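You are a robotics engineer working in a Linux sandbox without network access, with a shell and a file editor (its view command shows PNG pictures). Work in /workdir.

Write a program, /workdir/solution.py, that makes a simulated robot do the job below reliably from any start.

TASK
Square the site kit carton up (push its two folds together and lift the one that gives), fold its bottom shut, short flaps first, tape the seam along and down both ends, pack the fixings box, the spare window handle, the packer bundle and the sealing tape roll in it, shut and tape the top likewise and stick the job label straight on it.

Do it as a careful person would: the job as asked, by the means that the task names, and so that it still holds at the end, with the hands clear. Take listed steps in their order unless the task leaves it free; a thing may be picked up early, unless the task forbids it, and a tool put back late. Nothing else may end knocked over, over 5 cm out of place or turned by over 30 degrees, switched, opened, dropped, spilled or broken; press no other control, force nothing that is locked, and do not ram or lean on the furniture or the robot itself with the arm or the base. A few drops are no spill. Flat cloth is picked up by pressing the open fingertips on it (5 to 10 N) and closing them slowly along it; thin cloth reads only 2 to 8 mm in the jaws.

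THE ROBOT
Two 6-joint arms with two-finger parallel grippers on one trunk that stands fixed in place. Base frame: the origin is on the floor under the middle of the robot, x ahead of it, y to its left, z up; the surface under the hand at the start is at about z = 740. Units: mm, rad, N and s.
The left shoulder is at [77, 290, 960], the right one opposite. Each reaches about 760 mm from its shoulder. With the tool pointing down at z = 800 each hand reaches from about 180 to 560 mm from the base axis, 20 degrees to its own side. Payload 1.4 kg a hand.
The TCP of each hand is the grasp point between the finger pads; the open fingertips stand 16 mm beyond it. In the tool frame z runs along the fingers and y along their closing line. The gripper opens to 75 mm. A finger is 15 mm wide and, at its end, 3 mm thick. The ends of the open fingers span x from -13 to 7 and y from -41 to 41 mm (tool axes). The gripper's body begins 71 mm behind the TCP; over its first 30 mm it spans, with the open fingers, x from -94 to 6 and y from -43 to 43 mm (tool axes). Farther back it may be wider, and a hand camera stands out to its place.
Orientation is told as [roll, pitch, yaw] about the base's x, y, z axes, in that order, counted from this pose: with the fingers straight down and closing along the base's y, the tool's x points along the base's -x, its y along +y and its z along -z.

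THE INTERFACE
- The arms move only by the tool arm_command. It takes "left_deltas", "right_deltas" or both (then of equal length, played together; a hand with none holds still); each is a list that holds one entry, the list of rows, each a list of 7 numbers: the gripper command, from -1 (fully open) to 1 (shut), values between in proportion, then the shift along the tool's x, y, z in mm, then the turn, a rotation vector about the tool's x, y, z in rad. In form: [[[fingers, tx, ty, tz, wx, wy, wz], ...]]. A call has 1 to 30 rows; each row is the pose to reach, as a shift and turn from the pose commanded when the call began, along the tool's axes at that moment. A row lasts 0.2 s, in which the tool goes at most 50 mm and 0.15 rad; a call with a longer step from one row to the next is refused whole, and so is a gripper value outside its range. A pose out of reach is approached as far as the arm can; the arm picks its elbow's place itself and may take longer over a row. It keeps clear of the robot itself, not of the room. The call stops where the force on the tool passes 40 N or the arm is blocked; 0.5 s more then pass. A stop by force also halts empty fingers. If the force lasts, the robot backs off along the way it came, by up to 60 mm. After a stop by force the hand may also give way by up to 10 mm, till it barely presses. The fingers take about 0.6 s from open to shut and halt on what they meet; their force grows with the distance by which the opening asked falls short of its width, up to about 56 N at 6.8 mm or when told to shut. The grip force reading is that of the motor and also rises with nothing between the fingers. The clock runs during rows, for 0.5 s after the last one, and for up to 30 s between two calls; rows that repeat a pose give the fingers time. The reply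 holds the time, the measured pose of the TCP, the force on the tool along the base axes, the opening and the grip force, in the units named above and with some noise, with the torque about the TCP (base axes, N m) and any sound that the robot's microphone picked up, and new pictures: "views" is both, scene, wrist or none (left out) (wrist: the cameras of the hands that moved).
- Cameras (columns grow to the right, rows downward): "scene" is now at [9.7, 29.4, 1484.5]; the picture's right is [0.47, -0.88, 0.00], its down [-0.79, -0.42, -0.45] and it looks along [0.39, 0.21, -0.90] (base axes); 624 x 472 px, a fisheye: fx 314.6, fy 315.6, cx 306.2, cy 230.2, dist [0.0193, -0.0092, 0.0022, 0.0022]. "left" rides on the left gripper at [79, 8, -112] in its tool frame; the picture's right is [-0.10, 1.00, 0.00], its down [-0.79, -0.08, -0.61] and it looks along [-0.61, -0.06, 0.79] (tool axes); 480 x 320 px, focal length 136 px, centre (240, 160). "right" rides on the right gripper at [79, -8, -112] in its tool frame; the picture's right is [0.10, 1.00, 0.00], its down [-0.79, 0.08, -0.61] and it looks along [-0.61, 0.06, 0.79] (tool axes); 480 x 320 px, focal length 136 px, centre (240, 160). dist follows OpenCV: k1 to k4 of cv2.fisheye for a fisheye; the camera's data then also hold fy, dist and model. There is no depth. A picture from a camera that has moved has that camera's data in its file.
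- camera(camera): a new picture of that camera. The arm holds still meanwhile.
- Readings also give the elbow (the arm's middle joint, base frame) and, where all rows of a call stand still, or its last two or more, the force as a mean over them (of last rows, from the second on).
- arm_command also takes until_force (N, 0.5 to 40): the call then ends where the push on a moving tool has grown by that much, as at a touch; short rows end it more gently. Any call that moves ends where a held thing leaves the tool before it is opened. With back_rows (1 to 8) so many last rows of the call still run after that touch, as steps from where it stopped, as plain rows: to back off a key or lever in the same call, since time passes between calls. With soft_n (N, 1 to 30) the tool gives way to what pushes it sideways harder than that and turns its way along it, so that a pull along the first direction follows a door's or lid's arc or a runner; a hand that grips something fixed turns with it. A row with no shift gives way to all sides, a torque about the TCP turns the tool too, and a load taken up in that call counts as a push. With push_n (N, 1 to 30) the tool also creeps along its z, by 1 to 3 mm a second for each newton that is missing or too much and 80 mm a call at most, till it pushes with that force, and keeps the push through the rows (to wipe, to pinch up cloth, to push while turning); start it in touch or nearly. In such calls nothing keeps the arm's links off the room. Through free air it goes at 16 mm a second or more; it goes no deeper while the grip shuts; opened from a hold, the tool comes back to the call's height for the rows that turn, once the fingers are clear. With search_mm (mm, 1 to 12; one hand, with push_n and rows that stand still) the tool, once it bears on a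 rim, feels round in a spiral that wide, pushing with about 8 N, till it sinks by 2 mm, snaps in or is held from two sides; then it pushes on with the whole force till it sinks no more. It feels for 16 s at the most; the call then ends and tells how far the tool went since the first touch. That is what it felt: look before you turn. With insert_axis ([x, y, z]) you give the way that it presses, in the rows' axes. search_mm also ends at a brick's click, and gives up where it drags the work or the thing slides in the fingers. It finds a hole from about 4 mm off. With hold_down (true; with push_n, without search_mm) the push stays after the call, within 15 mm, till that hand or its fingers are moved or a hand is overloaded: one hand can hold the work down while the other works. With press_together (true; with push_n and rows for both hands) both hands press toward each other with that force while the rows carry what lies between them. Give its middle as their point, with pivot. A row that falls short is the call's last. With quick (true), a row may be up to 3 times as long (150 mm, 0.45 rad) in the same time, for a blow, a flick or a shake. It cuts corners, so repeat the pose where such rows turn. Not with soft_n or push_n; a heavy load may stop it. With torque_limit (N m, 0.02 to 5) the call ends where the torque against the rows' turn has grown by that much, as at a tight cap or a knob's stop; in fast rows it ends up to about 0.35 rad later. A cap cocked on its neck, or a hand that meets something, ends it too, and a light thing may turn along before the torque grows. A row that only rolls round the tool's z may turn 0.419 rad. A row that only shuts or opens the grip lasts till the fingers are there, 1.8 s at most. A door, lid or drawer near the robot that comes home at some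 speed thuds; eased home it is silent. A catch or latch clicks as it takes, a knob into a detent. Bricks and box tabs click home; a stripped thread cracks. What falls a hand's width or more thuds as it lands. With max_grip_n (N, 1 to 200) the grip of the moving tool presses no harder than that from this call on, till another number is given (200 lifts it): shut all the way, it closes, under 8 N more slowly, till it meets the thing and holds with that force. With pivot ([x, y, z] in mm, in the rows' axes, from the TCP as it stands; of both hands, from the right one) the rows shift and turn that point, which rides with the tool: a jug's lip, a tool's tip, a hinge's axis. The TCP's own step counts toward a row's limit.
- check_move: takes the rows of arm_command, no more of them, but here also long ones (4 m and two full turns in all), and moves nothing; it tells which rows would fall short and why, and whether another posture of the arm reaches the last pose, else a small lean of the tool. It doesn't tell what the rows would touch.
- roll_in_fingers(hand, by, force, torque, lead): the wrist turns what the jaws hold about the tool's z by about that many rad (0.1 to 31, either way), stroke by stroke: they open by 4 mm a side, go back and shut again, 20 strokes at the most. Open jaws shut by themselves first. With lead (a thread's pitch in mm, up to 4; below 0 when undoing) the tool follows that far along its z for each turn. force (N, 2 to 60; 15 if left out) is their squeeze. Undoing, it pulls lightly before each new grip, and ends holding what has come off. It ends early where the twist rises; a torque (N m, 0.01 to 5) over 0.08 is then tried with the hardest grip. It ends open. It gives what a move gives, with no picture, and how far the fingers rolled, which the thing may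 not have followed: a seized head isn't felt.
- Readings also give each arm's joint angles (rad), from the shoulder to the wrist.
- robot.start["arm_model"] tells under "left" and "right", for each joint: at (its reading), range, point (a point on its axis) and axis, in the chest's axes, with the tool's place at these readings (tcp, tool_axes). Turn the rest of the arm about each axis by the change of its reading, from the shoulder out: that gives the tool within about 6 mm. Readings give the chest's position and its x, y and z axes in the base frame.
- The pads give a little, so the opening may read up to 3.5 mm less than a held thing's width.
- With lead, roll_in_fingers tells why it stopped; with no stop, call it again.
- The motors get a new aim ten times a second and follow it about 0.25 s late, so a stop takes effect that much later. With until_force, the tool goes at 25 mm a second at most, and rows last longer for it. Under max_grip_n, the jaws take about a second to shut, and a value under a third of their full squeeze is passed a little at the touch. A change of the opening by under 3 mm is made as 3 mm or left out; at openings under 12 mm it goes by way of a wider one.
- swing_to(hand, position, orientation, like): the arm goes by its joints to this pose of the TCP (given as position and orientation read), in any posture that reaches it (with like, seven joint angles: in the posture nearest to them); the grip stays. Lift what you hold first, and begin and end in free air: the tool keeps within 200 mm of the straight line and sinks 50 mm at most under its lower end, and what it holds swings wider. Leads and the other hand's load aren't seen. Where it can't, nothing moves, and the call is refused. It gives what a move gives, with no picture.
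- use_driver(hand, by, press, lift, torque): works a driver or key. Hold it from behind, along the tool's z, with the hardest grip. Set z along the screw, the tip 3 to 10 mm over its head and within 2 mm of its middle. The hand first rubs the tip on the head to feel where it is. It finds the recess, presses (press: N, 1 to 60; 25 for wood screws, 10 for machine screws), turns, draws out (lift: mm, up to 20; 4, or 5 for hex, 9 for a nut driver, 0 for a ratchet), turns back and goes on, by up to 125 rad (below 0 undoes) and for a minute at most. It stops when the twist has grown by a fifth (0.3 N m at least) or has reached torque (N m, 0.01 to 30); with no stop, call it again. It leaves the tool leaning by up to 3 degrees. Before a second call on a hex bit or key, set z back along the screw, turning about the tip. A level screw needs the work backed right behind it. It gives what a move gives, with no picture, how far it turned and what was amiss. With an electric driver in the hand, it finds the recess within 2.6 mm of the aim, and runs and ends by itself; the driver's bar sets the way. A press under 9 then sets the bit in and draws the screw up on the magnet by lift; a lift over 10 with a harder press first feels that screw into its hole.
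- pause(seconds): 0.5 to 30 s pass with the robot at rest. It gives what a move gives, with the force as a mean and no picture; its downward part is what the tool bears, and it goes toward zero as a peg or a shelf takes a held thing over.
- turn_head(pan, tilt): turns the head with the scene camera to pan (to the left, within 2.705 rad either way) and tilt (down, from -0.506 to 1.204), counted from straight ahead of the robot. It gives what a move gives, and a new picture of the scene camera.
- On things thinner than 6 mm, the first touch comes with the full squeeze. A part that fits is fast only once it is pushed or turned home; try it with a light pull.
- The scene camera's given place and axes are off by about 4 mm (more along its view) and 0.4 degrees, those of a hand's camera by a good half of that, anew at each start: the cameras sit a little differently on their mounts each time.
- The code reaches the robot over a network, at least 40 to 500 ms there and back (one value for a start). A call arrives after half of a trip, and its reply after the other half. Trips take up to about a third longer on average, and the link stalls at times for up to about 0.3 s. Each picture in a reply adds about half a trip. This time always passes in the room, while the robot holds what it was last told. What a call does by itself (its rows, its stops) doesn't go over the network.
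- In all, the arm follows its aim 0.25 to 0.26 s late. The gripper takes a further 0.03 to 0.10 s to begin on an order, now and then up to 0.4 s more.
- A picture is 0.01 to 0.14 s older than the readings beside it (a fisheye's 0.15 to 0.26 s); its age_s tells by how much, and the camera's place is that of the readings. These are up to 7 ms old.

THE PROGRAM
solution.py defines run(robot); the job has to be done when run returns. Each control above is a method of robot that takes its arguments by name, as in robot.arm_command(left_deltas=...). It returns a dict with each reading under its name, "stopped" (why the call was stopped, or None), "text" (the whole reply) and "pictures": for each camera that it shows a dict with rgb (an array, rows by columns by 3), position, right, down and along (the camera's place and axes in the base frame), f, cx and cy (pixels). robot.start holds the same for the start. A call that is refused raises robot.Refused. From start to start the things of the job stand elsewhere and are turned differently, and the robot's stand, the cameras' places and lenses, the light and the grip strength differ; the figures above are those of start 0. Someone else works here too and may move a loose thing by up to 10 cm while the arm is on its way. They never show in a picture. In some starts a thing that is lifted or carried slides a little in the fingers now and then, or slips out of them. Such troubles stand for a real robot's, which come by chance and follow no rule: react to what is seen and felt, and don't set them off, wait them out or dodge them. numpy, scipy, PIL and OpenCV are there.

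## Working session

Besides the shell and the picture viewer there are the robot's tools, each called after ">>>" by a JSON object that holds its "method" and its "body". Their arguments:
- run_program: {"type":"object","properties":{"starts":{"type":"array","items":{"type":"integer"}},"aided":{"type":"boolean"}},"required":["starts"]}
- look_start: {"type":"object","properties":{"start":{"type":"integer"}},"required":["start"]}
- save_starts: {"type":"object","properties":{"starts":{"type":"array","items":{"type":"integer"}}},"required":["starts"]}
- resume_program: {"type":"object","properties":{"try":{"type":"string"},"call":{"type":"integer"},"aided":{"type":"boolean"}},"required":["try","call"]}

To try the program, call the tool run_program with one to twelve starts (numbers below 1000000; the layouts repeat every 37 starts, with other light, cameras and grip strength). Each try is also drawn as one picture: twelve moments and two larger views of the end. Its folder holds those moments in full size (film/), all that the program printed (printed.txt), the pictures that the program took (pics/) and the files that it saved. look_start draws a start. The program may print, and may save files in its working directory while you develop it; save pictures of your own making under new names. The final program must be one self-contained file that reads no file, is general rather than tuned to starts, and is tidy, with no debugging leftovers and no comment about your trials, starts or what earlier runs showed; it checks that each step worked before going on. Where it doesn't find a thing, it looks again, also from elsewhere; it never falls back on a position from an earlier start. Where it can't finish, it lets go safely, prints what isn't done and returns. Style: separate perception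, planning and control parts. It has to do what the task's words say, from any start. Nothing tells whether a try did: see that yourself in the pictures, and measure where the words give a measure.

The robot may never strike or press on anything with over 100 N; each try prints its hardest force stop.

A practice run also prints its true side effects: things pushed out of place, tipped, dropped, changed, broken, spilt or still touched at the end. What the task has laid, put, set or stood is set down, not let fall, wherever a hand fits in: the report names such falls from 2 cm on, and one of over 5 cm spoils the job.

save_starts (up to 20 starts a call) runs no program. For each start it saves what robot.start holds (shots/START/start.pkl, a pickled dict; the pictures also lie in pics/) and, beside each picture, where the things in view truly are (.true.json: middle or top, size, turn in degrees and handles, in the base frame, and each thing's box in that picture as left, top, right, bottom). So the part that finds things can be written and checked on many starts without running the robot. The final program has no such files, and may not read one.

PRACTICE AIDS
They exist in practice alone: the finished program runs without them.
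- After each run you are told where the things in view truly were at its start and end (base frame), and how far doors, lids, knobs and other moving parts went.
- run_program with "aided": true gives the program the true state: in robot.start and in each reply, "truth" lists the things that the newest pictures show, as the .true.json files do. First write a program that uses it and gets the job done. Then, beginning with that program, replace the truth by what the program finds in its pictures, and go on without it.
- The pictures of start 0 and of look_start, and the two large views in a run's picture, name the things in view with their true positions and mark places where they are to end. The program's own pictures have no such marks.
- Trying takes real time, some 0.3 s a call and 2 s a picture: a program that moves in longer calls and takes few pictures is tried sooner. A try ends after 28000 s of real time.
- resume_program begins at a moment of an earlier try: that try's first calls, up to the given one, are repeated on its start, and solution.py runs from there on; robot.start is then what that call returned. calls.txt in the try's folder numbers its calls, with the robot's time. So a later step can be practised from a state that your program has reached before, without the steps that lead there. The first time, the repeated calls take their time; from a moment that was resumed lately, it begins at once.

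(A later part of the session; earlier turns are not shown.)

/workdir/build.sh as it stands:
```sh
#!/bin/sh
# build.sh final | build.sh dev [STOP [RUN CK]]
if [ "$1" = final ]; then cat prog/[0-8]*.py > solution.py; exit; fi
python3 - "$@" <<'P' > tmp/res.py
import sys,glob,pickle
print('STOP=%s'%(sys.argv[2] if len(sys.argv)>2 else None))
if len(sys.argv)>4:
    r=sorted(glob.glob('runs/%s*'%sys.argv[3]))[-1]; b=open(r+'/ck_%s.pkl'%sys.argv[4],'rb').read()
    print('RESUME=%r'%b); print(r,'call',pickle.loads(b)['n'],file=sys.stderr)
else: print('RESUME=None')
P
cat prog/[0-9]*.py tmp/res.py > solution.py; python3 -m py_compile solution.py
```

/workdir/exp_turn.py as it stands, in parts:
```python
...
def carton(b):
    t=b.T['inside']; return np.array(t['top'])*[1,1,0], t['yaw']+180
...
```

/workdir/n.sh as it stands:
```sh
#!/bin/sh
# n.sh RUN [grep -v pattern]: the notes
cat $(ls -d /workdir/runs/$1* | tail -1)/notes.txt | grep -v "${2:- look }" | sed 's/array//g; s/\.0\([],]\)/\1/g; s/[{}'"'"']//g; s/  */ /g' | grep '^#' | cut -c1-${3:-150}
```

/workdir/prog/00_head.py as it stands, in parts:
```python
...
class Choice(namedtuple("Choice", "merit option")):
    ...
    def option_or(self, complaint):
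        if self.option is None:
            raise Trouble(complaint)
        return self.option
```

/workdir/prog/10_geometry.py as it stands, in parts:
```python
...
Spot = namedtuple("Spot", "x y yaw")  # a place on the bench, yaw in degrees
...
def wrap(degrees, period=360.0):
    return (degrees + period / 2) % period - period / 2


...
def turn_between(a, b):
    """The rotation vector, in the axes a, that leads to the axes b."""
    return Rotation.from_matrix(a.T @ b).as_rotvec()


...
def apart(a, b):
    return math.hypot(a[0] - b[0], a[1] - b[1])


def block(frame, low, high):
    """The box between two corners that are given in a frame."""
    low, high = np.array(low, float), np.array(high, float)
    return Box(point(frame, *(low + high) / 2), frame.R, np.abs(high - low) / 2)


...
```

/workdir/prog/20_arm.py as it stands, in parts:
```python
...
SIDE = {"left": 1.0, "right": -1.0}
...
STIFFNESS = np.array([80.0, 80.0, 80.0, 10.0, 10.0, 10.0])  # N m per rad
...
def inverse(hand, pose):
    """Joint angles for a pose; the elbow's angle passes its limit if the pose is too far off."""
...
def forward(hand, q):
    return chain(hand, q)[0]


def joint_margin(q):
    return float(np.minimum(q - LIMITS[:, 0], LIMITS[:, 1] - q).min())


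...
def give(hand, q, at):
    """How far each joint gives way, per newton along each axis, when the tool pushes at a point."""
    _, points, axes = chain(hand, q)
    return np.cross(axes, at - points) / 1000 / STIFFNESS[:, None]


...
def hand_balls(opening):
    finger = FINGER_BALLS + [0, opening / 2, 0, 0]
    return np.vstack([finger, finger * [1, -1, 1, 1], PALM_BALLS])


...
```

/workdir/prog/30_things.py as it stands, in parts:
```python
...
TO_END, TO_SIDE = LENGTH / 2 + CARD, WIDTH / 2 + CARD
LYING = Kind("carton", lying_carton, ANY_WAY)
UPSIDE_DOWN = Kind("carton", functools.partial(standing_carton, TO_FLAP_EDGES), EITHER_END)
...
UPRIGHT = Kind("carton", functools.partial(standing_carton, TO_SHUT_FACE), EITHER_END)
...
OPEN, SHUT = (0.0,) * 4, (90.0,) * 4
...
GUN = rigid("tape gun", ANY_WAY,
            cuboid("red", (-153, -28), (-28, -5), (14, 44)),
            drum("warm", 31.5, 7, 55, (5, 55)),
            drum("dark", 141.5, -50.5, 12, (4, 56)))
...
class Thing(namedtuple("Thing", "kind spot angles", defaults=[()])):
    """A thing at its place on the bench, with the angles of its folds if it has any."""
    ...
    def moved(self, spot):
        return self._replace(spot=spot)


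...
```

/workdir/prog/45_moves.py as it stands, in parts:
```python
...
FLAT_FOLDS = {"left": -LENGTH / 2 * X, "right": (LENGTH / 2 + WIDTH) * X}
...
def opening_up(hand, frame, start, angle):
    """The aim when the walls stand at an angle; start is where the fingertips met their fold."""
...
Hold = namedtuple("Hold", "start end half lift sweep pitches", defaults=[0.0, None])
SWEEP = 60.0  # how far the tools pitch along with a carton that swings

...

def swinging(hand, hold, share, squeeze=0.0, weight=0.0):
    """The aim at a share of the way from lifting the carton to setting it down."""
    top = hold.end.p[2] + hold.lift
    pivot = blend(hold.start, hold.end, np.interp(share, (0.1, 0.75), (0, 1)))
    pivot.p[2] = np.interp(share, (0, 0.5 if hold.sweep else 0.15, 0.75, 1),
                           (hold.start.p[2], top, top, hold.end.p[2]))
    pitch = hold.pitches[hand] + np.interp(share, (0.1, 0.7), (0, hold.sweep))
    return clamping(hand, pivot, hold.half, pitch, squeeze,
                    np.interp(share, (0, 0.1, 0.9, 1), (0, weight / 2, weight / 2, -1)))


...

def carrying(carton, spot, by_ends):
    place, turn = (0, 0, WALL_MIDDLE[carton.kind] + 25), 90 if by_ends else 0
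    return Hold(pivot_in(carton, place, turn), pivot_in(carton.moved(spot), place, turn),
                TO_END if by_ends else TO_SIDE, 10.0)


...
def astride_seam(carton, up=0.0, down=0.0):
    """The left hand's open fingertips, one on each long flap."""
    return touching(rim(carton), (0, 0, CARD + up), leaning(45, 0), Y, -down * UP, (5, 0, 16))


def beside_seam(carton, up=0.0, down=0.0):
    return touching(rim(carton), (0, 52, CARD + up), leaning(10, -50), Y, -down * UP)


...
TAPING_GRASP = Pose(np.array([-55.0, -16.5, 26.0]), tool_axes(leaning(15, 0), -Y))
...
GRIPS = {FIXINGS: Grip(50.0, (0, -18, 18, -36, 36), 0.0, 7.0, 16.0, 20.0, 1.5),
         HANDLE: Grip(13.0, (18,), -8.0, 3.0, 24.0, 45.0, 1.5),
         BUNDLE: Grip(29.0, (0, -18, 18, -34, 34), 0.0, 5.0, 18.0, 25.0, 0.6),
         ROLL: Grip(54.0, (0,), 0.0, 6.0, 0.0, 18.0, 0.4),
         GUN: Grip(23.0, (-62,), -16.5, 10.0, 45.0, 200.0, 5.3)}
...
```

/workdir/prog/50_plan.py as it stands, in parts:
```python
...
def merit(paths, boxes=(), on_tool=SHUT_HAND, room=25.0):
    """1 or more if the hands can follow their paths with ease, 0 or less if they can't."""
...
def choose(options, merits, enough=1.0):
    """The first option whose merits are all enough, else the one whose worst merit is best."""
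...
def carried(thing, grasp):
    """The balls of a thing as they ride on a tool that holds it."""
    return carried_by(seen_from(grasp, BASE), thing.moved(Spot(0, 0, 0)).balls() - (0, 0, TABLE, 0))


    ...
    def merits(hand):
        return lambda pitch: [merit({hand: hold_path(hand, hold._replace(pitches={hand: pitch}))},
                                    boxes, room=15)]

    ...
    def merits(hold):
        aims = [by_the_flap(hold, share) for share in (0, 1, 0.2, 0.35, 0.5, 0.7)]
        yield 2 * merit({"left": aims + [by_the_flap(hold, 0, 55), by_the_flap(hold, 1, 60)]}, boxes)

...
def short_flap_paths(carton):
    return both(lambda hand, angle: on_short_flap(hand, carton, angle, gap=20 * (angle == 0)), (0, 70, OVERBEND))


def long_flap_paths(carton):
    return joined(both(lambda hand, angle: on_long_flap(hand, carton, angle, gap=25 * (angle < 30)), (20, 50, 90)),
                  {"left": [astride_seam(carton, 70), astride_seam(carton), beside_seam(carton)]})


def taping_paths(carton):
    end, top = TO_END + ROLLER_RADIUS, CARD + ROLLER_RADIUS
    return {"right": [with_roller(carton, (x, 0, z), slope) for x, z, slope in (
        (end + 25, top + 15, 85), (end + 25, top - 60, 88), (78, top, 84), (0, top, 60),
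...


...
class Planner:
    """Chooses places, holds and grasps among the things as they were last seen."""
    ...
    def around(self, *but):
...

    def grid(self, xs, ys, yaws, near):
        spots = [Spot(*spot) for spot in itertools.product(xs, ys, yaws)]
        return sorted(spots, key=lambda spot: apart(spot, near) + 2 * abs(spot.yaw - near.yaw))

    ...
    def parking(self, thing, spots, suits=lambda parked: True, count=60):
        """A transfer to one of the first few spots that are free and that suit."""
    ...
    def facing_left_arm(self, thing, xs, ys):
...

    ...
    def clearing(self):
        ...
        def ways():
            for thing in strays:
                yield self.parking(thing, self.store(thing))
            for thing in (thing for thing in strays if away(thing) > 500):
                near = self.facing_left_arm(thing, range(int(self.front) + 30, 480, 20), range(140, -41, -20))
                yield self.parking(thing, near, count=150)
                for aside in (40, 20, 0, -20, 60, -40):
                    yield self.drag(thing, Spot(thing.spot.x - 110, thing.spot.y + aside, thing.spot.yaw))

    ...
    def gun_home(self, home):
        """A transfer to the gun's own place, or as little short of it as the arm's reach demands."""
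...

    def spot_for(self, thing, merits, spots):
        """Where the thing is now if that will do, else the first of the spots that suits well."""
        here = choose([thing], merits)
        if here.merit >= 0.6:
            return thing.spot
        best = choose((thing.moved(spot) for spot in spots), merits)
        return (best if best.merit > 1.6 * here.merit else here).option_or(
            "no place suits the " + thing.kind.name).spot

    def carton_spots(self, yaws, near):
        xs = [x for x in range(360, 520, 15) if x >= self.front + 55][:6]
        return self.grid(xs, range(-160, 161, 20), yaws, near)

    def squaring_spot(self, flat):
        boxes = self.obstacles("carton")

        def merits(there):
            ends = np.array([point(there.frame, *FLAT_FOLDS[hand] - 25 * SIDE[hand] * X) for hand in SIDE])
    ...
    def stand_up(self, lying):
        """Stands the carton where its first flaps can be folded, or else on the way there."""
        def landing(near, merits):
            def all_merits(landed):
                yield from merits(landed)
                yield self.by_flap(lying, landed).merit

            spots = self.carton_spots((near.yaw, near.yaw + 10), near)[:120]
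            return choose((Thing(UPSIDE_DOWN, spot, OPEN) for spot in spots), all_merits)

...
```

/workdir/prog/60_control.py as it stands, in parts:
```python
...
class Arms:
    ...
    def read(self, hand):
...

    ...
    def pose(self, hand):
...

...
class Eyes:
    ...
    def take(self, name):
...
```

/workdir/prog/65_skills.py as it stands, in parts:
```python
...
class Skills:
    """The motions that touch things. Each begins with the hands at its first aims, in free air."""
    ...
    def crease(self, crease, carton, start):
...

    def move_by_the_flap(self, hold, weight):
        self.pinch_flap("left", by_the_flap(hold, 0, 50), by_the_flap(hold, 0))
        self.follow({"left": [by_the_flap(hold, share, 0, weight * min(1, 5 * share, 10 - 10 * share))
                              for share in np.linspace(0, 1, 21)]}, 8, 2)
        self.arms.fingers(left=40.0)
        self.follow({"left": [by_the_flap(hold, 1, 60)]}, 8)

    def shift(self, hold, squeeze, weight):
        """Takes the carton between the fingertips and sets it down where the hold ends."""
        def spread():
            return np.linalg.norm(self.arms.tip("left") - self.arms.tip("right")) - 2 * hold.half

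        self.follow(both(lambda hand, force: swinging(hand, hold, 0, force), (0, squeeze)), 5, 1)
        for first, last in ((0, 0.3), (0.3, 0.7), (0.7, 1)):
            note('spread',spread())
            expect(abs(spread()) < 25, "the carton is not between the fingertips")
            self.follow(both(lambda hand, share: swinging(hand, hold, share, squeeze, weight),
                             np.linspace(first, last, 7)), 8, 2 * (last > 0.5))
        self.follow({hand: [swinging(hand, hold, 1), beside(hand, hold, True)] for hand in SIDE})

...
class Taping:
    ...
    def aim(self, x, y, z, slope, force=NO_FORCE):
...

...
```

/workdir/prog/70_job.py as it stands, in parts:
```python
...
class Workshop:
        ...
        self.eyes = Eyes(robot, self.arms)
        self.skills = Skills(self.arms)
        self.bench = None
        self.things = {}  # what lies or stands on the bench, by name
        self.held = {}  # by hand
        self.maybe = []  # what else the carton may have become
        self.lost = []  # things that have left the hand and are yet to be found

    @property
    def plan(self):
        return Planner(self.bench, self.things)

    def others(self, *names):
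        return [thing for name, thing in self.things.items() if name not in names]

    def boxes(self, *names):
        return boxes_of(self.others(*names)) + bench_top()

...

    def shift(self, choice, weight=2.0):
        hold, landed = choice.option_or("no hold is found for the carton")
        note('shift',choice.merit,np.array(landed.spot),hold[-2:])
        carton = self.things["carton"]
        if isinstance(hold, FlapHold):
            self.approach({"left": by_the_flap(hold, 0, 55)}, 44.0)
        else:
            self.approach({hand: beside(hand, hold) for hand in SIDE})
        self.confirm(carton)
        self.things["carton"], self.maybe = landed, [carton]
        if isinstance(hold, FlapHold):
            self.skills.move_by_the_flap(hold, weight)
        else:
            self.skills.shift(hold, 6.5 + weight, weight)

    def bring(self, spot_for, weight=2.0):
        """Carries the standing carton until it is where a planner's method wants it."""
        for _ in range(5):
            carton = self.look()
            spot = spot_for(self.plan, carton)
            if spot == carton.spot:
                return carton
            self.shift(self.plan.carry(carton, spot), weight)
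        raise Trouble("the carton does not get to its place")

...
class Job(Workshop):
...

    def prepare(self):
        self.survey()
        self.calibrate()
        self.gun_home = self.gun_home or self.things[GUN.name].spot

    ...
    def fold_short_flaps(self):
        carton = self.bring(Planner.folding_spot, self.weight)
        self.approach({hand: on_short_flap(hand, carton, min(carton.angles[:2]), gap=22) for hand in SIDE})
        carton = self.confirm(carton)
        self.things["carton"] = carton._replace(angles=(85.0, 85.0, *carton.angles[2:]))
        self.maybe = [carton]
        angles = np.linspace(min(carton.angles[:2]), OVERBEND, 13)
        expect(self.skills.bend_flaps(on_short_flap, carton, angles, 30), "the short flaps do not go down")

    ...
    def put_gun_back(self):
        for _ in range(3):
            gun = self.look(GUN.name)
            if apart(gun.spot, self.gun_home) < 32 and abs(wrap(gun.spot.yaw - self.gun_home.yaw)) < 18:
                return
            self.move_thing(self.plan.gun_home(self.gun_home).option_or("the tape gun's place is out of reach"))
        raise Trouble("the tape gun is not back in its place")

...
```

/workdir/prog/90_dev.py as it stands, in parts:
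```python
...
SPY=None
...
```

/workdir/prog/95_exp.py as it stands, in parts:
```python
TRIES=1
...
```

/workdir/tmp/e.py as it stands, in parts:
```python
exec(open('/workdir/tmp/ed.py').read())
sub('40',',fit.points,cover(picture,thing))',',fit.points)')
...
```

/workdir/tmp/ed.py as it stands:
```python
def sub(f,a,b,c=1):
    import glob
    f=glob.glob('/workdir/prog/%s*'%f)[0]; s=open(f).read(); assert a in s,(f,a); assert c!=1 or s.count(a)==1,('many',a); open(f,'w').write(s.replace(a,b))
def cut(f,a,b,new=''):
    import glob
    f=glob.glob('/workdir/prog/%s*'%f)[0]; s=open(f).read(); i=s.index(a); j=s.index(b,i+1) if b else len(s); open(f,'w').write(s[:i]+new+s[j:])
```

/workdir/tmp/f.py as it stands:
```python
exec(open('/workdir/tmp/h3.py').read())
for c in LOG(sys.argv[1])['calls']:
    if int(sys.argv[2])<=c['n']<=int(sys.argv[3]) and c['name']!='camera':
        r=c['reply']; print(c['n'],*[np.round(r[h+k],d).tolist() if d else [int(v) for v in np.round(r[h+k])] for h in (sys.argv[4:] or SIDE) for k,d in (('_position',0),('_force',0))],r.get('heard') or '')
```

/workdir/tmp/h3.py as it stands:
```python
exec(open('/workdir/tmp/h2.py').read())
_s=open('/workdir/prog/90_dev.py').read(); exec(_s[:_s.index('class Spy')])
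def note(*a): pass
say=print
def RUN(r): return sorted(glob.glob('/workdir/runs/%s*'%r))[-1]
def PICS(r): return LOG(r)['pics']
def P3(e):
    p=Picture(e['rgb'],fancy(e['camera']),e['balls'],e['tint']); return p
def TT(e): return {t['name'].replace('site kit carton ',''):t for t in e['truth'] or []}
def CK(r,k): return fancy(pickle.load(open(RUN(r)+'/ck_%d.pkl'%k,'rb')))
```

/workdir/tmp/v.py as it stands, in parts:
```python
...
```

```bash
cd /workdir && ./n.sh 069 'follow\| look \|find' | tail -50; python3 tmp/v.py 069 '-16:' 6 1.0 150,90,430,330 >/dev/null
```

```text
#365 shift 1.20 [420 0 0] (0, left: 65, right: 65)
#369 confirm carton None [-0.5 0.4 -0.1] [90. 90. 89.9 90.1] 0.75 166
#370 spread -5.78
#371 spread -6.38
#372 spread -6.91
#377 shift 0.87 [450 -20 -12] (60, left: 30, right: 45)
#380 confirm carton None [-0. 0.1 -0.1] [90. 90. 90.1 89.9] 0.75 167
#381 spread -1.59
#382 spread -4.74
#383 spread -7.89
#388 shift 1.13 [420 -20 -20] (60, left: 30, right: 45)
#391 confirm carton None [-0.5 0.2 -0.1] [] 0.64 144
#392 spread -3.11
#393 spread -5.55
#394 spread -6.86
#399 == 7 turn it upright cpu 2.83 clock 974.60
#400 shift 0.66 [390 140 -20] (0, left: 65, right: 65)
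#403 confirm carton None [ 0.3 0.3 -0.1] [ 1.1 -1. 2.9 1.4] 0.85 152
#404 spread -4.51
#405 spread -4.11
#406 spread -4.14
#415 confirm fixings box left [ 0.5 -3.1 -0.5] [] 1.00 84
#421 grip fixings box 49.40 [-1.5 -1. -3.8]
#425 confirm carton None [-0.1 0.1 -0. ] [ 0.3 -1.1 3.5 0.8] 0.64 106
#431 set fixings box 49.40 [-3.3 1.8 -3.2]
#433 == 8 pack the fixings box cpu 6.14 clock 1067.30
#440 confirm window handle left [ 1.9 -3.5 -0. ] [] 0.89 108
#445 grip window handle 15.60 [1.6 0. 0.4]
#450 confirm carton None [ 0. -0.1 0.1] [ 0.3 -1.6 3.6 0.6] 0.68 117
#456 set window handle 15.60 [-3.1 0.4 -0.3]
#458 == 9 pack the window handle cpu 1.32 clock 1122.90
#464 confirm packer bundle left [ 0.7 -1.9 -1. ] [] 0.83 66
#469 grip packer bundle 28.10 [-0.7 0.2 -0.9]
#474 confirm carton None [ 0.2 -0. 0.1] [ 0.5 -1.8 3.1 0.6] 0.70 125
#480 set packer bundle 28.10 [ 8. 9.5 43.8]
#482 == 10 pack the packer bundle cpu 1.26 clock 1173.00
#488 confirm sealing tape roll left [ 0.5 -0.9 -0. ] [] 1.00 47
#493 grip sealing tape roll 52.10 [ 0. -0.2 -1.4]
#498 confirm carton None [ 0.1 -0.3 0.1] [ 0.4 -2. 2.1 0.9] 0.68 108
#504 set sealing tape roll 52.10 [-0.1 -0.6 -1.1]
#506 == 11 pack the sealing tape roll cpu 1.15 clock 1223.30
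#506 ended after 11 pack the sealing tape roll
```

View /workdir/tmp/m.png

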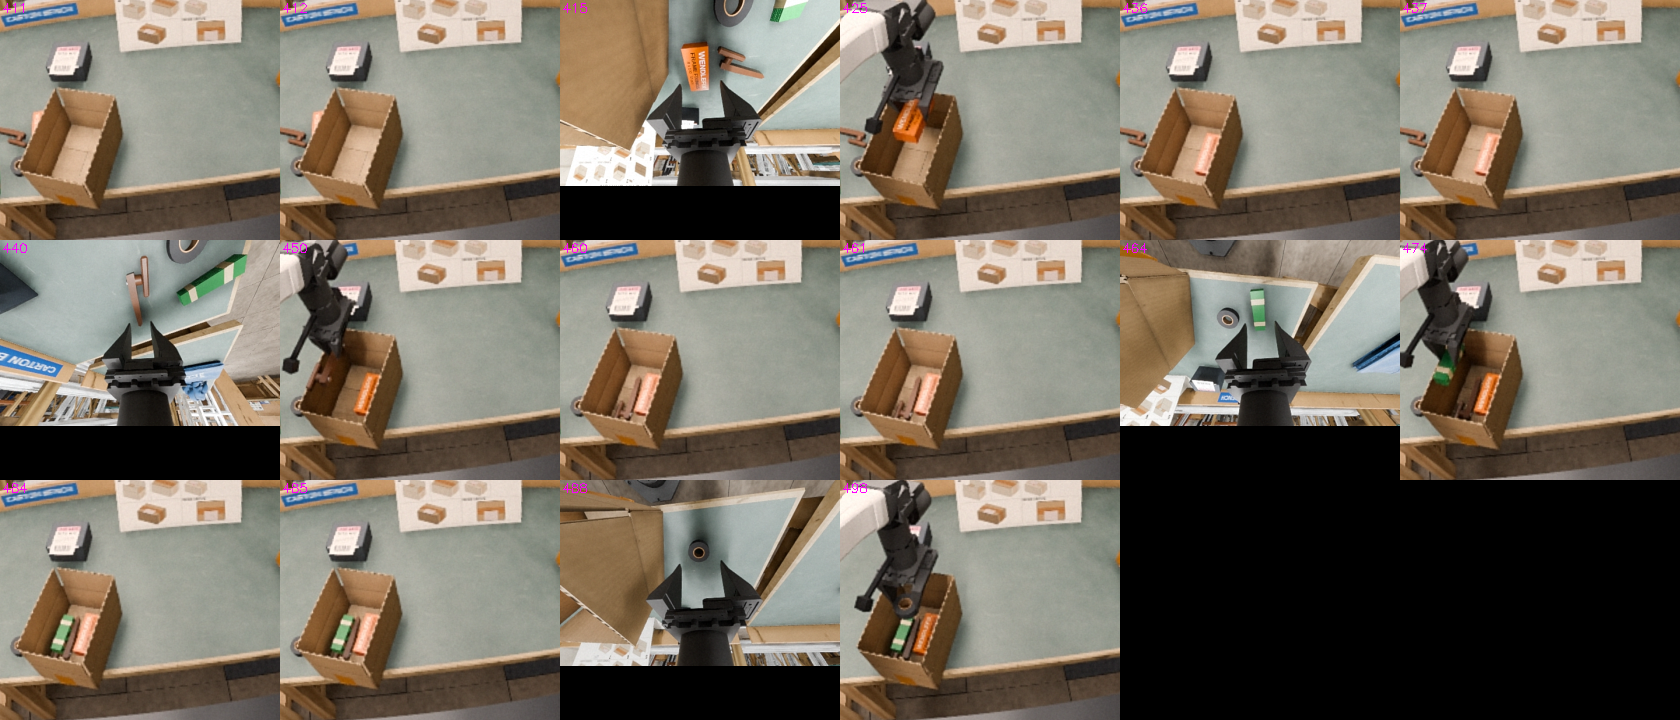

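```bash
cd /workdir && python3 - <<'E'
s=open('prog/95_exp.py').read().replace("SNAP=4","SNAP=6")
s+='''
_bend=Skills.bend_flaps
def bend(self,on_flap,*a):
    f=self.follow; k=[0]
    def fo(*a,**kw):
        r=f(*a,**kw); k[0]+=1
        if BSNAP and k[0]%BSNAP==0: SPY.job.eyes.take('scene')
        return r
    self.follow=fo
    try: return _bend(self,on_flap,*a)
    finally: del self.follow
Skills.bend_flaps=bend
BSNAP=3
'''
open('prog/95_exp.py','w').write(s)
E
./build.sh dev 16 069 11
```

```text
runs/069_start3 call 506
```

>>> {"method": "resume_program", "body": {"try": "069_start3", "call": 506, "aided": true}}

```text
start 3: the program ran to its end; ended at 1258 s after 10 calls; force stops 0; side effects: site carton back is still touched; picture: runs/070_start3/film.png
truly, at the start (base frame, mm): fixings box middle [391.0, 160.0, 756.0], turned 27.0 degrees; site kit carton inside top [413.0, -34.0, 818.0], turned -91.0 degrees; spare window handle middle [500.0, 365.0, 749.0], turned 68.0 degrees; packer bundle middle [597.0, 163.0, 752.0], turned 154.0 degrees; sealing tape roll middle [398.0, 319.0, 750.0], turned -102.0 degrees; job label middle [707.0, 185.0, 815.0], turned -100.0 degrees; site kit carton front bottom flap middle [369.0, -33.0, 742.0], turned to 0.0 degrees (shut 90.0, open 0.0); site kit carton left bottom flap middle [373.0, 2.0, 748.0], turned to 0.0 degrees (shut 90.0, open 0.0); site kit carton back bottom flap middle [367.0, -183.0, 751.0], turned to 0.0 degrees (shut 90.0, open 0.0); site kit carton left wall middle [456.0, 1.0, 748.0], turned to 2.0 degrees (shut 90.0, open 0.0); site kit carton back wall middle [453.0, -184.0, 751.0], turned to 178.0 degrees (shut 90.0, open 0.0); site kit carton front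 top flap middle [541.0, -35.0, 742.0], turned to 0.0 degrees (shut 90.0, open 0.0); site kit carton left top flap middle [538.0, 0.0, 748.0], turned to 0.0 degrees (shut 90.0, open 0.0); site kit carton back top flap middle [540.0, -185.0, 751.0], turned to 0.0 degrees (shut 90.0, open 0.0)
truly, at the end (base frame, mm): site kit carton middle [389.0, 41.0, 790.0], turned 162.0 degrees; fixings box middle [424.0, 92.0, 762.0], turned -18.0 degrees; spare window handle middle [418.0, 155.0, 756.0], turned -18.0 degrees; packer bundle middle [426.0, 160.0, 777.0], turned 162.0 degrees; sealing tape roll middle [404.0, 103.0, 787.0], turned -120.0 degrees; job label middle [707.0, 185.0, 815.0], turned -100.0 degrees; site kit carton back top flap middle [432.0, 190.0, 876.0], turned to -1.3 degrees (shut 90.0, open 0.0); site kit carton back wall middle [432.0, 189.0, 790.0], turned to 92.2 degrees (shut 90.0, open 0.0); site kit carton front top flap middle [389.0, 42.0, 876.0], turned to 1.2 degrees (shut 90.0, open 0.0); site kit carton front bottom flap middle [401.0, 78.0, 742.0], turned to 90.0 degrees (shut 90.0, open 0.0); site kit carton right top flap middle [304.0, 150.0, 872.0], turned to 0.0 degrees (shut 90.0, open 0.0); site kit carton right bottom flap middle [341.0, 139.0, 745.0], turned to 89.7 degrees (shut 90.0, open 0.0); site kit carton right wall middle [304.0, 150.0, 790.0], turned to 87.8 degrees (shut 90.0, open 0.0); site kit carton left bottom flap middle [480.0, 91.0, 745.0], turned to 89.7 degrees (shut 90.0, open 0.0); site kit carton left top flap middle [516.0, 81.0, 872.0], turned to 0.1 degrees (shut 90.0, open 0.0); site kit carton left wall middle [516.0, 81.0, 790.0], turned to 87.8 degrees (shut 90.0, open 0.0)
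truly, parts that move: site kit carton front bottom flap turns from 90 (shut) to 0 (open) degrees: 0 at the start, 0 to 90.2 on the way, 90 at the end; site kit carton left bottom flap turns from 90 (shut) to 0 (open) degrees: 0 at the start, 0 to 89.9 on the way, 89.7 at the end; site kit carton back bottom flap turns from 90 (shut) to 0 (open) degrees: 0 at the start, 0 to 90 on the way, 90 at the end; site kit carton left wall turns from 90 (shut) to 0 (open) degrees: 2 at the start, 2 to 87.8 on the way, 87.8 at the end; site kit carton back wall turns from 90 (shut) to 0 (open) degrees: 178 at the start, 92.2 to 178 on the way, 92.2 at the end; site kit carton front top flap turns from 90 (shut) to 0 (open) degrees: 0 at the start, 0 to 2 on the way, 1.2 at the end; site kit carton left top flap turns from 90 (shut) to 0 (open) degrees: 0 at the start, 0 to 0.1 on the way, 0.1 at the end; site kit carton back top flap turns from 90 (shut) to 0 (open) degrees: 0 at the start, -1.4 to 0 on the way, -1.3 at the end
#516 TROUBLE stopped in row 15 (right hand): the arm was blocked (hand on something outside); the commanded pose is now the measured one
#516 FAILED in 12 fold the top short flaps Trouble('stopped in row 15 (right hand): the arm was blocked (hand on something outside); the commanded pose is now the measured one')
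  File "solution.py", line 1781, in play
```

```bash
cd /workdir && ./n.sh 070 'find' | tail -20; python3 tmp/f.py 070 509 516; tail -3 runs/070_start3/calls.txt | cut -c1-200
```

```text
#509 look [(leaf, [890, -185, 0]), (cart, [392, 147, -20]), (labe, [709, 190, -10]), (tape, [477, -543, 46])]
#509 shift 1.74 [450 40 -24] (0, left: 65, right: 65)
#514 confirm carton None [ 0.2 0.4 -0.4] [ 0.5 -2.1 1.8 1. ] 0.74 136
#515 follow left: [-9, -5, -3], right: [-0, -1, 5]
#515 spread -6.13
#516 TROUBLE stopped in row 15 (right hand): the arm was blocked (hand on something outside); the commanded pose is now the measured one
#516 FAILED in 12 fold the top short flaps Trouble(stopped in row 15 (right hand): the arm was blocked (hand on something outside); the commanded pose
#516 Traceback (most recent call last):
510 [119, 584, 1012] [0, 1, 0] [115, -588, 1015] [1, -1, -1] 
511 [421, 266, 837] [1, 1, 1] [115, -588, 1015] [0, 0, 0] 
512 [421, 266, 836] [1, 0, 1] [342, 47, 844] [0, 0, 2] 
513 [421, 266, 836] [1, 1, 1] [342, 47, 844] [0, 0, 1] 
515 [403, 231, 831] [2, 10, -2] [349, 72, 842] [-4, -13, 1] 
516 [428, 206, 846] [0, -1, 0] [368, 30, 835] [0, 0, 1] 
514 1247.9 s camera
515 1253.9 s arm_command
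516 1258.1 s arm_command
```

View /workdir/runs/070_start3/film.png

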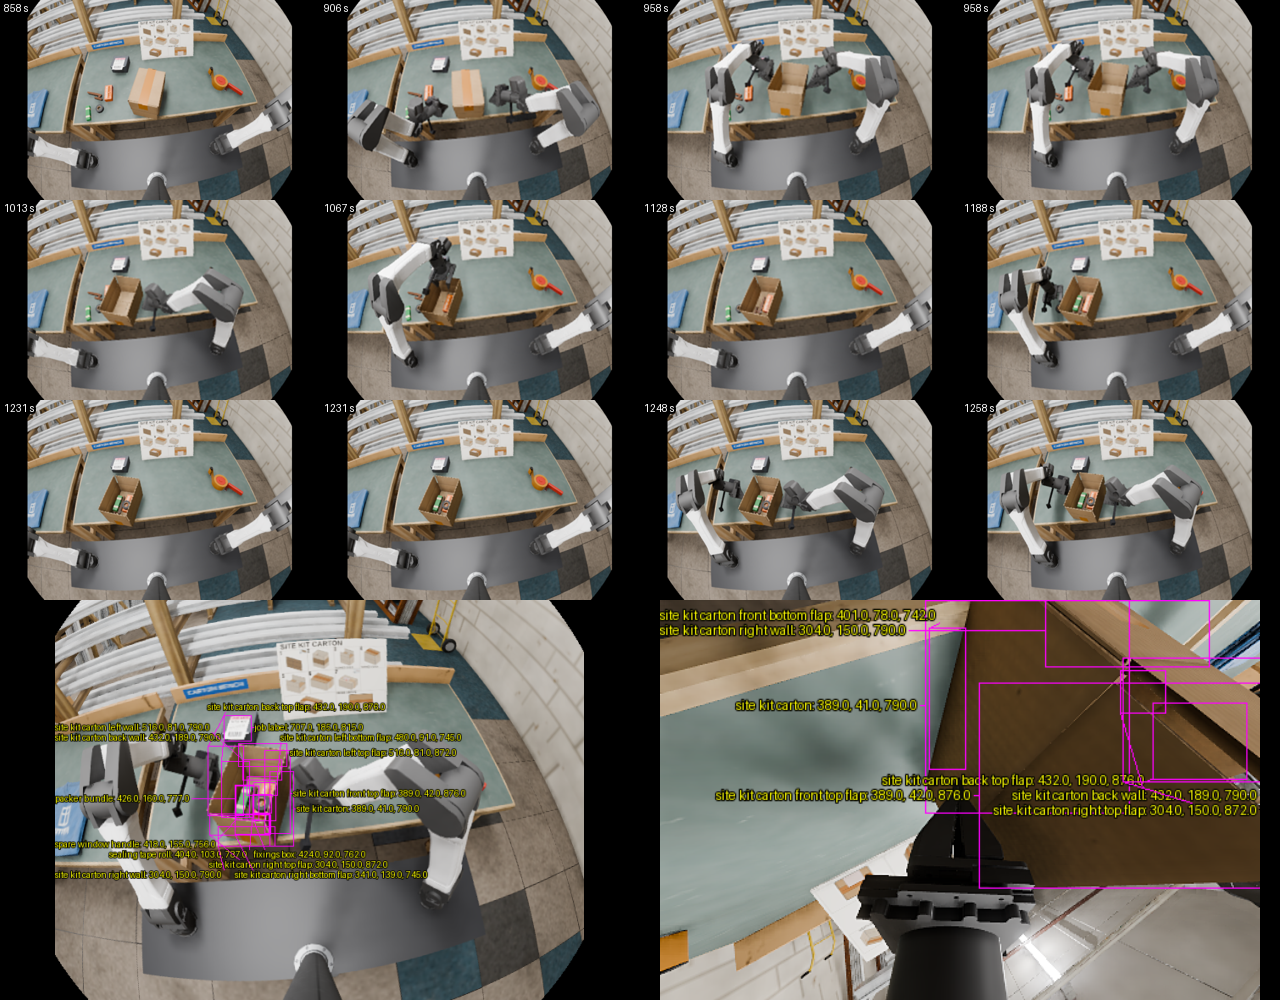

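```bash
cd /workdir && cat > tmp/a.py <<'E'
exec(open('/workdir/tmp/h3.py').read())
np.set_printoptions(precision=0)
def show(tag,hand,aim):
    q=inverse(hand,aim.pose); d=give(hand,q,aim.point)@aim.force; P=forward(hand,q+d)
    print(tag,hand,'dq',d*1000,'tau',(d*STIFFNESS*10),'dp',P.p-aim.pose.p,round(np.linalg.norm(P.p-aim.pose.p)),'rot',round(np.linalg.norm(turn_between(P.R,aim.pose.R)),2),'q',q*57.3,round(joint_margin(q+d),2))
c=Thing(UPRIGHT,Spot(392,147,-20),OPEN); h=carrying(c,Spot(450,40,-24),False)._replace(pitches={'left':65,'right':65})
for s in (0,0.1,0.25): show(s,'right',swinging('right',h,s,12.5,6))
show(0,'left',swinging('left',h,0.25,12.5,6))
show('ok','right',swinging('right',h,0,8.5,2))
c=Thing(UPSIDE_DOWN,Spot(420,0,-17),SHUT)
show('hold','left',beside_seam(c,0,18)); show('astride','left',astride_seam(c,0,18))
f=Thing(LYING,Spot(450,40,-90),(2.,))
for hand in SIDE: show('sq',hand,opening_up(hand,f.frame,FLAT_FOLDS[hand],0))
E
python3 tmp/a.py; grep -l "was blocked" runs/*/printed.txt | head -20
```

```text
0 right dq [  25.  -21.  -55. -225.  -66.   39.] tau [ 20. -17. -44. -22.  -7.   4.] dp [18. 56. 73.] 94 rot 0.31 q [ 48.  27. 124. -17.  93.  57.] 0.94
0.1 right dq [  25.  -37.  -67. -276.  -71.   46.] tau [ 20. -30. -54. -28.  -7.   5.] dp [23. 65. 98.] 120 rot 0.39 q [ 48.  26. 124. -16.  93.  57.] 0.96
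0.25 right dq [  27.  -36.  -66. -271.  -78.   46.] tau [ 21. -29. -53. -27.  -8.   5.] dp [25. 63. 95.] 117 rot 0.39 q [ 44.  24. 126. -16.  91.  55.] 0.92
0 left dq [  60.   -5.   14.  112. -201.   46.] tau [ 48.  -4.  11.  11. -20.   5.] dp [-33. -47.  28.] 64 rot 0.26 q [ -2.  36.  99.  41.  44. -31.] 0.53
ok right dq [  17.  -14.  -37. -153.  -45.   27.] tau [ 14. -11. -30. -15.  -5.   3.] dp [14. 40. 48.] 64 rot 0.21 q [ 48.  27. 124. -17.  93.  57.] 0.93
hold left dq [  0.  92.  53. -21. 246. -55.] tau [ 0. 74. 43. -2. 25. -6.] dp [ -5.  35. -78.] 85 rot 0.26 q [16. 41. 74. 57. 40. -2.] 0.57
astride left dq [  0. 100.  84. 237. -60.   0.] tau [ 0. 80. 67. 24. -6.  0.] dp [-68.  55. -87.] 123 rot 0.43 q [ 45.  16. 105.  17. 110.  21.] 1.01
sq left dq [  88.   14.   -0.  -44. -220.   51.] tau [ 70.  11.  -0.  -4. -22.   5.] dp [-18. -62.  20.] 67 rot 0.24 q [ 6. 48. 99. 22. 56.  8.] 0.73
sq right dq [  88.  -10.  -12.  -46. -322.   73.] tau [ 70.  -8.  -9.  -5. -32.   7.] dp [-4. 87. 27.] 92 rot 0.34 q [ 6. 44. 97. 32. 79.  6.] 1.02
runs/008_start3/printed.txt
runs/014_start17/printed.txt
runs/016_start3/printed.txt
runs/027_start3/printed.txt
runs/031_start3/printed.txt
runs/070_start3/printed.txt
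```

```bash
cd /workdir && python3 - <<'E'
exec(open('tmp/ed.py').read())
sub('45','''                TO_END if by_ends else TO_SIDE, 10.0)''','''                TO_END if by_ends else TO_SIDE, 0.0 if carton.kind is UPRIGHT else 10.0)''')
sub('45','''def carrying(carton, spot, by_ends):
''','''def carrying(carton, spot, by_ends):
    """The upright carton, which may be packed, is slid."""
''')
sub('45','''SWEEP = 60.0  #''','''CARTON_WEIGHT, SQUEEZE = 2.0, 8.5
SWEEP = 60.0  #''')
sub('45','''def swinging(hand, hold, share, squeeze=0.0, weight=0.0):''','''def swinging(hand, hold, share, squeeze=0.0):''')
sub('45','''                    np.interp(share, (0, 0.1, 0.9, 1), (0, weight / 2, weight / 2, -1)))''','''                    np.interp(share, (0, 0.1, 0.9, 1), (0, 1, 1, -1)) * CARTON_WEIGHT / 2 * (squeeze > 0))''')
sub('65','def move_by_the_flap(self, hold, weight):','def move_by_the_flap(self, hold):')
sub('65','0, weight * min(1','0, CARTON_WEIGHT * min(1')
sub('65','def shift(self, hold, squeeze, weight):','def shift(self, hold):')
sub('65','(0, squeeze)), 5, 1)','(0, SQUEEZE)), 5, 1)')
sub('65','share, squeeze, weight),','share, SQUEEZE),')
sub('70','def shift(self, choice, weight=2.0):','def shift(self, choice):')
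sub('70','move_by_the_flap(hold, weight)','move_by_the_flap(hold)')
sub('70','shift(hold, 6.5 + weight, weight)','shift(hold)')
sub('70','def bring(self, spot_for, weight=2.0):','def bring(self, spot_for):')
sub('70','(carton, spot), weight)','(carton, spot))')
cut('70','    @property\n    def weight','    def prepare')
sub('70',', self.weight)',')',0)
E
./build.sh dev 16 069 11
```

```text
runs/069_start3 call 506
```

>>> {"method": "resume_program", "body": {"try": "069_start3", "call": 506, "aided": true}}

```text
start 3: the program ran to its end; ended at 1425 s after 57 calls; force stops 0; side effects: none; picture: runs/071_start3/film.png
truly, at the start (base frame, mm): fixings box middle [391.0, 160.0, 756.0], turned 27.0 degrees; site kit carton inside top [413.0, -34.0, 818.0], turned -91.0 degrees; spare window handle middle [500.0, 365.0, 749.0], turned 68.0 degrees; packer bundle middle [597.0, 163.0, 752.0], turned 154.0 degrees; sealing tape roll middle [398.0, 319.0, 750.0], turned -102.0 degrees; job label middle [707.0, 185.0, 815.0], turned -100.0 degrees; site kit carton front bottom flap middle [369.0, -33.0, 742.0], turned to 0.0 degrees (shut 90.0, open 0.0); site kit carton left bottom flap middle [373.0, 2.0, 748.0], turned to 0.0 degrees (shut 90.0, open 0.0); site kit carton back bottom flap middle [367.0, -183.0, 751.0], turned to 0.0 degrees (shut 90.0, open 0.0); site kit carton left wall middle [456.0, 1.0, 748.0], turned to 2.0 degrees (shut 90.0, open 0.0); site kit carton back wall middle [453.0, -184.0, 751.0], turned to 178.0 degrees (shut 90.0, open 0.0); site kit carton front top flap middle [541.0, -35.0, 742.0], turned to 0.0 degrees (shut 90.0, open 0.0); site kit carton left top flap middle [538.0, 0.0, 748.0], turned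 to 0.0 degrees (shut 90.0, open 0.0); site kit carton back top flap middle [540.0, -185.0, 751.0], turned to 0.0 degrees (shut 90.0, open 0.0)
truly, at the end (base frame, mm): site kit carton middle [427.0, -30.0, 790.0], turned 159.0 degrees; fixings box middle [464.0, 19.0, 762.0], turned -21.0 degrees; spare window handle middle [461.0, 80.0, 756.0], turned -20.0 degrees; packer bundle middle [470.0, 86.0, 777.0], turned 159.0 degrees; sealing tape roll middle [446.0, 31.0, 787.0], turned -123.0 degrees; job label middle [707.0, 185.0, 815.0], turned -100.0 degrees; site kit carton back wall middle [477.0, 115.0, 790.0], turned to 92.2 degrees (shut 90.0, open 0.0); site kit carton back top flap middle [478.0, 116.0, 876.0], turned to -1.3 degrees (shut 90.0, open 0.0); site kit carton front top flap middle [427.0, -29.0, 876.0], turned to 1.2 degrees (shut 90.0, open 0.0); site kit carton back bottom flap middle [463.0, 79.0, 742.0], turned to 89.9 degrees (shut 90.0, open 0.0); site kit carton front bottom flap middle [441.0, 5.0, 742.0], turned to 89.9 degrees (shut 90.0, open 0.0); site kit carton right bottom flap middle [384.0, 70.0, 746.0], turned to 89.7 degrees (shut 90.0, open 0.0); site kit carton right wall middle [348.0, 83.0, 790.0], turned to 87.8 degrees (shut 90.0, open 0.0); site kit carton right top flap middle [348.0, 83.0, 872.0], turned to 0.0 degrees (shut 90.0, open 0.0); site kit carton left bottom flap middle [520.0, 14.0, 746.0], turned to 89.7 degrees (shut 90.0, open 0.0); site kit carton left wall middle [556.0, 2.0, 790.0], turned to 87.8 degrees (shut 90.0, open 0.0)
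truly, parts that move: site kit carton front bottom flap turns from 90 (shut) to 0 (open) degrees: 0 at the start, 0 to 90 on the way, 89.9 at the end; site kit carton left bottom flap turns from 90 (shut) to 0 (open) degrees: 0 at the start, 0 to 89.7 on the way, 89.7 at the end; site kit carton back bottom flap turns from 90 (shut) to 0 (open) degrees: 0 at the start, 0 to 90 on the way, 89.9 at the end; site kit carton left wall turns from 90 (shut) to 0 (open) degrees: 2 at the start, 2 to 87.8 on the way, 87.8 at the end; site kit carton back wall turns from 90 (shut) to 0 (open) degrees: 178 at the start, 92.2 to 178 on the way, 92.2 at the end; site kit carton front top flap turns from 90 (shut) to 0 (open) degrees: 0 at the start, 0 to 1.2 on the way, 1.2 at the end; site kit carton left top flap turns from 90 (shut) to 0 (open) degrees: 0 at the start, 0 to 0.1 on the way, 0.1 at the end; site kit carton back top flap turns from 90 (shut) to 0 (open) degrees: 0 at the start, -1.4 to 0 on the way, -1.3 at the end
#563 TROUBLE the carton does not get to its place
#563 FAILED in 12 fold the top short flaps Trouble('the carton does not get to its place')
  File "solution.py", line 2333, in bring
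```

```bash
cd /workdir && ./n.sh 071 'find\|follow\|spread\|confirm' 90 | tail -12; cat > tmp/a.py <<'E'
exec(open('/workdir/tmp/h3.py').read())
J=CK('069',11)['job']; P=Planner(J['bench'],J['things'])
gun = np.vstack([carried(Thing(GUN, Spot(0,0,0)), TAPING_GRASP), hand_balls(GRIPS[GUN].width)])
for yaw in (-14,-21,-28,-35):
  print('yaw',yaw)
  for x in (390,420,450,480):
    for y in (-40,0,40,80):
        c=Thing(UPRIGHT,Spot(x,y,yaw),OPEN); A=P.around('carton')
        print('%d,%d:'%(x,y),*('%.1f'%v for v in (merit(short_flap_paths(c),A),merit(long_flap_paths(c),A),P.crease(c,1).merit,P.crease(c,-1).merit,merit(taping_paths(c),P.around('carton',GUN.name),gun))),end=' | ')
    print()
E
python3 tmp/a.py
```

```text
#509 shift 1.74 [450 40 -24] (0, left: 65, right: 65)
#522 look [(leaf, [890, -185, 0]), (cart, [454, 47, -22]), (labe, [709, 190, -10]), (tape,
#522 shift 1.74 [450 40 -24] (0, left: 65, right: 65)
#533 look [(leaf, [890, -185, 0]), (cart, [454, 47, -21]), (labe, [709, 190, -10]), (tape,
#533 shift 1.74 [450 40 -24] (0, left: 65, right: 65)
#544 look [(leaf, [890, -185, 0]), (cart, [455, 46, -21]), (labe, [709, 190, -10]), (tape,
#544 shift 1.74 [450 40 -24] (0, left: 65, right: 65)
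#555 look [(leaf, [890, -185, 0]), (cart, [455, 47, -21]), (labe, [709, 189, -10]), (tape,
#555 shift 1.74 [450 40 -24] (0, left: 65, right: 65)
#563 TROUBLE the carton does not get to its place
#563 FAILED in 12 fold the top short flaps Trouble(the carton does not get to its place)
#563 Traceback (most recent call last):
yaw -14
390,-40: 0.2 2.5 1.1 2.8 0.2 | 390,0: 0.2 2.5 1.9 2.1 -0.1 | 390,40: 0.2 2.5 1.7 2.9 -0.1 | 390,80: 0.2 2.5 2.9 3.5 -0.1 | 
420,-40: 0.9 3.7 2.8 3.2 0.8 | 420,0: 0.9 3.7 3.7 3.9 0.8 | 420,40: 0.6 3.7 1.7 2.6 0.8 | 420,80: -1.6 3.7 3.0 3.2 0.8 | 
450,-40: -0.1 4.3 1.9 1.8 1.1 | 450,0: -1.6 4.3 3.7 4.1 1.8 | 450,40: -2.0 4.3 1.4 1.9 1.8 | 450,80: -2.5 3.7 2.9 2.8 0.4 | 
480,-40: -2.2 3.7 1.1 4.7 -1.4 | 480,0: -2.5 4.0 3.8 2.9 -1.5 | 480,40: -2.9 3.6 3.9 4.7 -1.7 | 480,80: -3.4 2.8 2.6 2.2 -2.0 | 
yaw -21
390,-40: 0.5 2.3 2.2 2.7 -0.3 | 390,0: 0.5 2.3 1.7 2.5 -0.3 | 390,40: 0.5 2.3 3.1 3.3 -0.3 | 390,80: 0.5 2.3 3.8 3.8 -0.3 | 
420,-40: 0.9 3.4 1.8 3.7 0.5 | 420,0: 0.9 3.4 1.6 2.0 0.5 | 420,40: 0.9 3.4 3.1 2.9 0.5 | 420,80: 0.9 2.9 3.8 3.5 0.5 | 
450,-40: 1.0 3.5 3.8 3.0 1.5 | 450,0: 1.0 3.3 1.3 4.8 1.5 | 450,40: -1.3 2.7 2.8 2.4 1.5 | 450,80: -1.8 2.0 3.5 3.2 1.5 | 
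480,-40: -1.5 0.4 3.4 1.5 2.0 | 480,0: -1.8 1.1 4.1 3.8 2.0 | 480,40: -2.2 1.4 2.3 5.4 1.8 | 480,80: -2.7 0.7 3.2 2.6 0.5 | 
yaw -28
390,-40: 0.9 2.1 1.7 1.7 -0.3 | 390,0: 0.9 2.1 3.1 2.9 -0.3 | 390,40: 0.9 2.1 3.8 3.5 -0.3 | 390,80: 0.5 2.1 3.9 4.0 -0.3 | 
420,-40: 0.9 2.9 1.5 3.7 0.4 | 420,0: 0.9 2.5 2.9 2.5 0.4 | 420,40: 0.9 1.9 3.6 3.2 0.4 | 420,80: 0.9 1.3 3.9 3.7 0.4 | 
450,-40: 1.3 -0.4 4.2 3.9 1.3 | 450,0: 1.3 0.9 2.5 1.1 1.3 | 450,40: 1.3 0.6 3.3 2.8 1.3 | 450,80: -1.4 0.0 3.5 3.4 1.3 | 
480,-40: 1.7 -2.2 4.2 2.7 2.0 | 480,0: 0.5 -2.1 4.5 4.6 2.0 | 480,40: -1.5 -2.0 2.6 1.9 2.0 | 480,80: -2.0 -2.0 2.9 3.0 2.0 | 
yaw -35
390,-40: 0.9 2.1 2.8 2.4 -0.1 | 390,0: 0.9 1.8 3.7 3.2 -0.1 | 390,40: 0.9 1.3 3.9 3.8 -0.2 | 390,80: 0.1 0.8 4.1 4.0 0.2 | 
420,-40: 1.0 -1.3 2.5 3.7 0.4 | 420,0: 1.0 0.2 3.2 2.9 0.4 | 420,40: 1.0 -0.0 3.6 3.5 0.4 | 420,80: 0.9 -0.4 3.7 3.9 0.4 | 
450,-40: 1.8 -2.3 4.6 4.7 1.3 | 450,0: 1.8 -2.1 2.6 2.2 1.3 | 450,40: 1.8 -1.9 3.0 3.1 1.3 | 450,80: 1.3 -2.0 3.3 3.6 1.3 | 
480,-40: 2.5 -1.9 4.3 3.6 2.0 | 480,0: 2.4 -1.7 5.0 5.1 2.0 | 480,40: 0.3 -1.5 1.9 2.5 2.0 | 480,80: -1.3 -1.5 2.6 3.1 2.0 | 
```

```bash
cd /workdir && python3 - <<'E'
exec(open('tmp/ed.py').read())
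cut('50','    def spot_for(self','    def carton_spots','''    def spot_for(self, thing, merits, spots):
        """Where the thing is now if that will do, else the first of the spots that suits well,
        even if the thing lands a little off it."""
        def robust(spot):
            yield from merits(thing.moved(spot))
            for off in ((7, 7, 3), (7, -7, -3), (-7, 0, 0)):
                yield from (value / 0.6 for value in merits(thing.moved(Spot(*np.add(spot, off)))))

        here = choose([thing], merits).merit
        if here >= 0.6:
            return thing.spot
        best = choose(spots, robust)
        if here > 0 and (best.merit < 1.6 * here or near(best.option, thing.spot, 14, 5)):
            return thing.spot
        return best.option_or("no place suits the " + thing.kind.name)

''')
sub('10','''def block(frame''','''def near(a, b, distance, turn):
    return apart(a, b) < distance and abs(wrap(a.yaw - b.yaw)) < turn


def block(frame''')
sub('70','apart(gun.spot, self.gun_home) < 32 and abs(wrap(gun.spot.yaw - self.gun_home.yaw)) < 18','near(gun.spot, self.gun_home, 32, 18)')
sub('50','''    def grid(self, xs, ys, yaws, near):
        spots = [Spot(*spot) for spot in itertools.product(xs, ys, yaws)]
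        return sorted(spots, key=lambda spot: apart(spot, near) + 2 * abs(spot.yaw - near.yaw))''','''    def grid(self, xs, ys, yaws, first):
        spots = [Spot(*spot) for spot in itertools.product(xs, ys, yaws)]
        return sorted(spots, key=lambda spot: apart(spot, first) + 2 * abs(spot.yaw - first.yaw))''')
sub('50','''    def carton_spots(self, yaws, near):''','''    def carton_spots(self, yaws, first):''')
sub('50','range(-160, 161, 20), yaws, near)','range(-160, 161, 20), yaws, first)')
sub('50','''near = self.facing_left_arm(thing, range(int(self.front) + 30, 480, 20), range(140, -41, -20))
                yield self.parking(thing, near, count=150)''','''spots = self.facing_left_arm(thing, range(int(self.front) + 30, 480, 20), range(140, -41, -20))
                yield self.parking(thing, spots, count=150)''')
sub('50','def landing(near, merits):','def landing(wanted, merits):')
sub('50','self.carton_spots((near.yaw, near.yaw + 10), near)','self.carton_spots((wanted.yaw, wanted.yaw + 10), wanted)')
E
grep -n "near" prog/[0-8]*.py | grep -v '"""\|#\|near_end\|nearer\|nearest' | cut -c1-140; ./build.sh dev 16 069 11
```

```text
prog/10_geometry.py:114:def near(a, b, distance, turn):
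prog/45_moves.py:266:    return [{hand: np.clip(middle + SIDE[hand] * half * heading(90 - yaw + skew) - near * heading(-yaw),
prog/45_moves.py:268:            for half, near, skew in ((125, 0, 0), (150, 20, 0), (165, 40, 10), (165, 40, 25), (125, 40, -20))]
prog/50_plan.py:363:        if here > 0 and (best.merit < 1.6 * here or near(best.option, thing.spot, 14, 5)):
prog/70_job.py:329:            if near(gun.spot, self.gun_home, 32, 18):runs/069_start3 call 506
```

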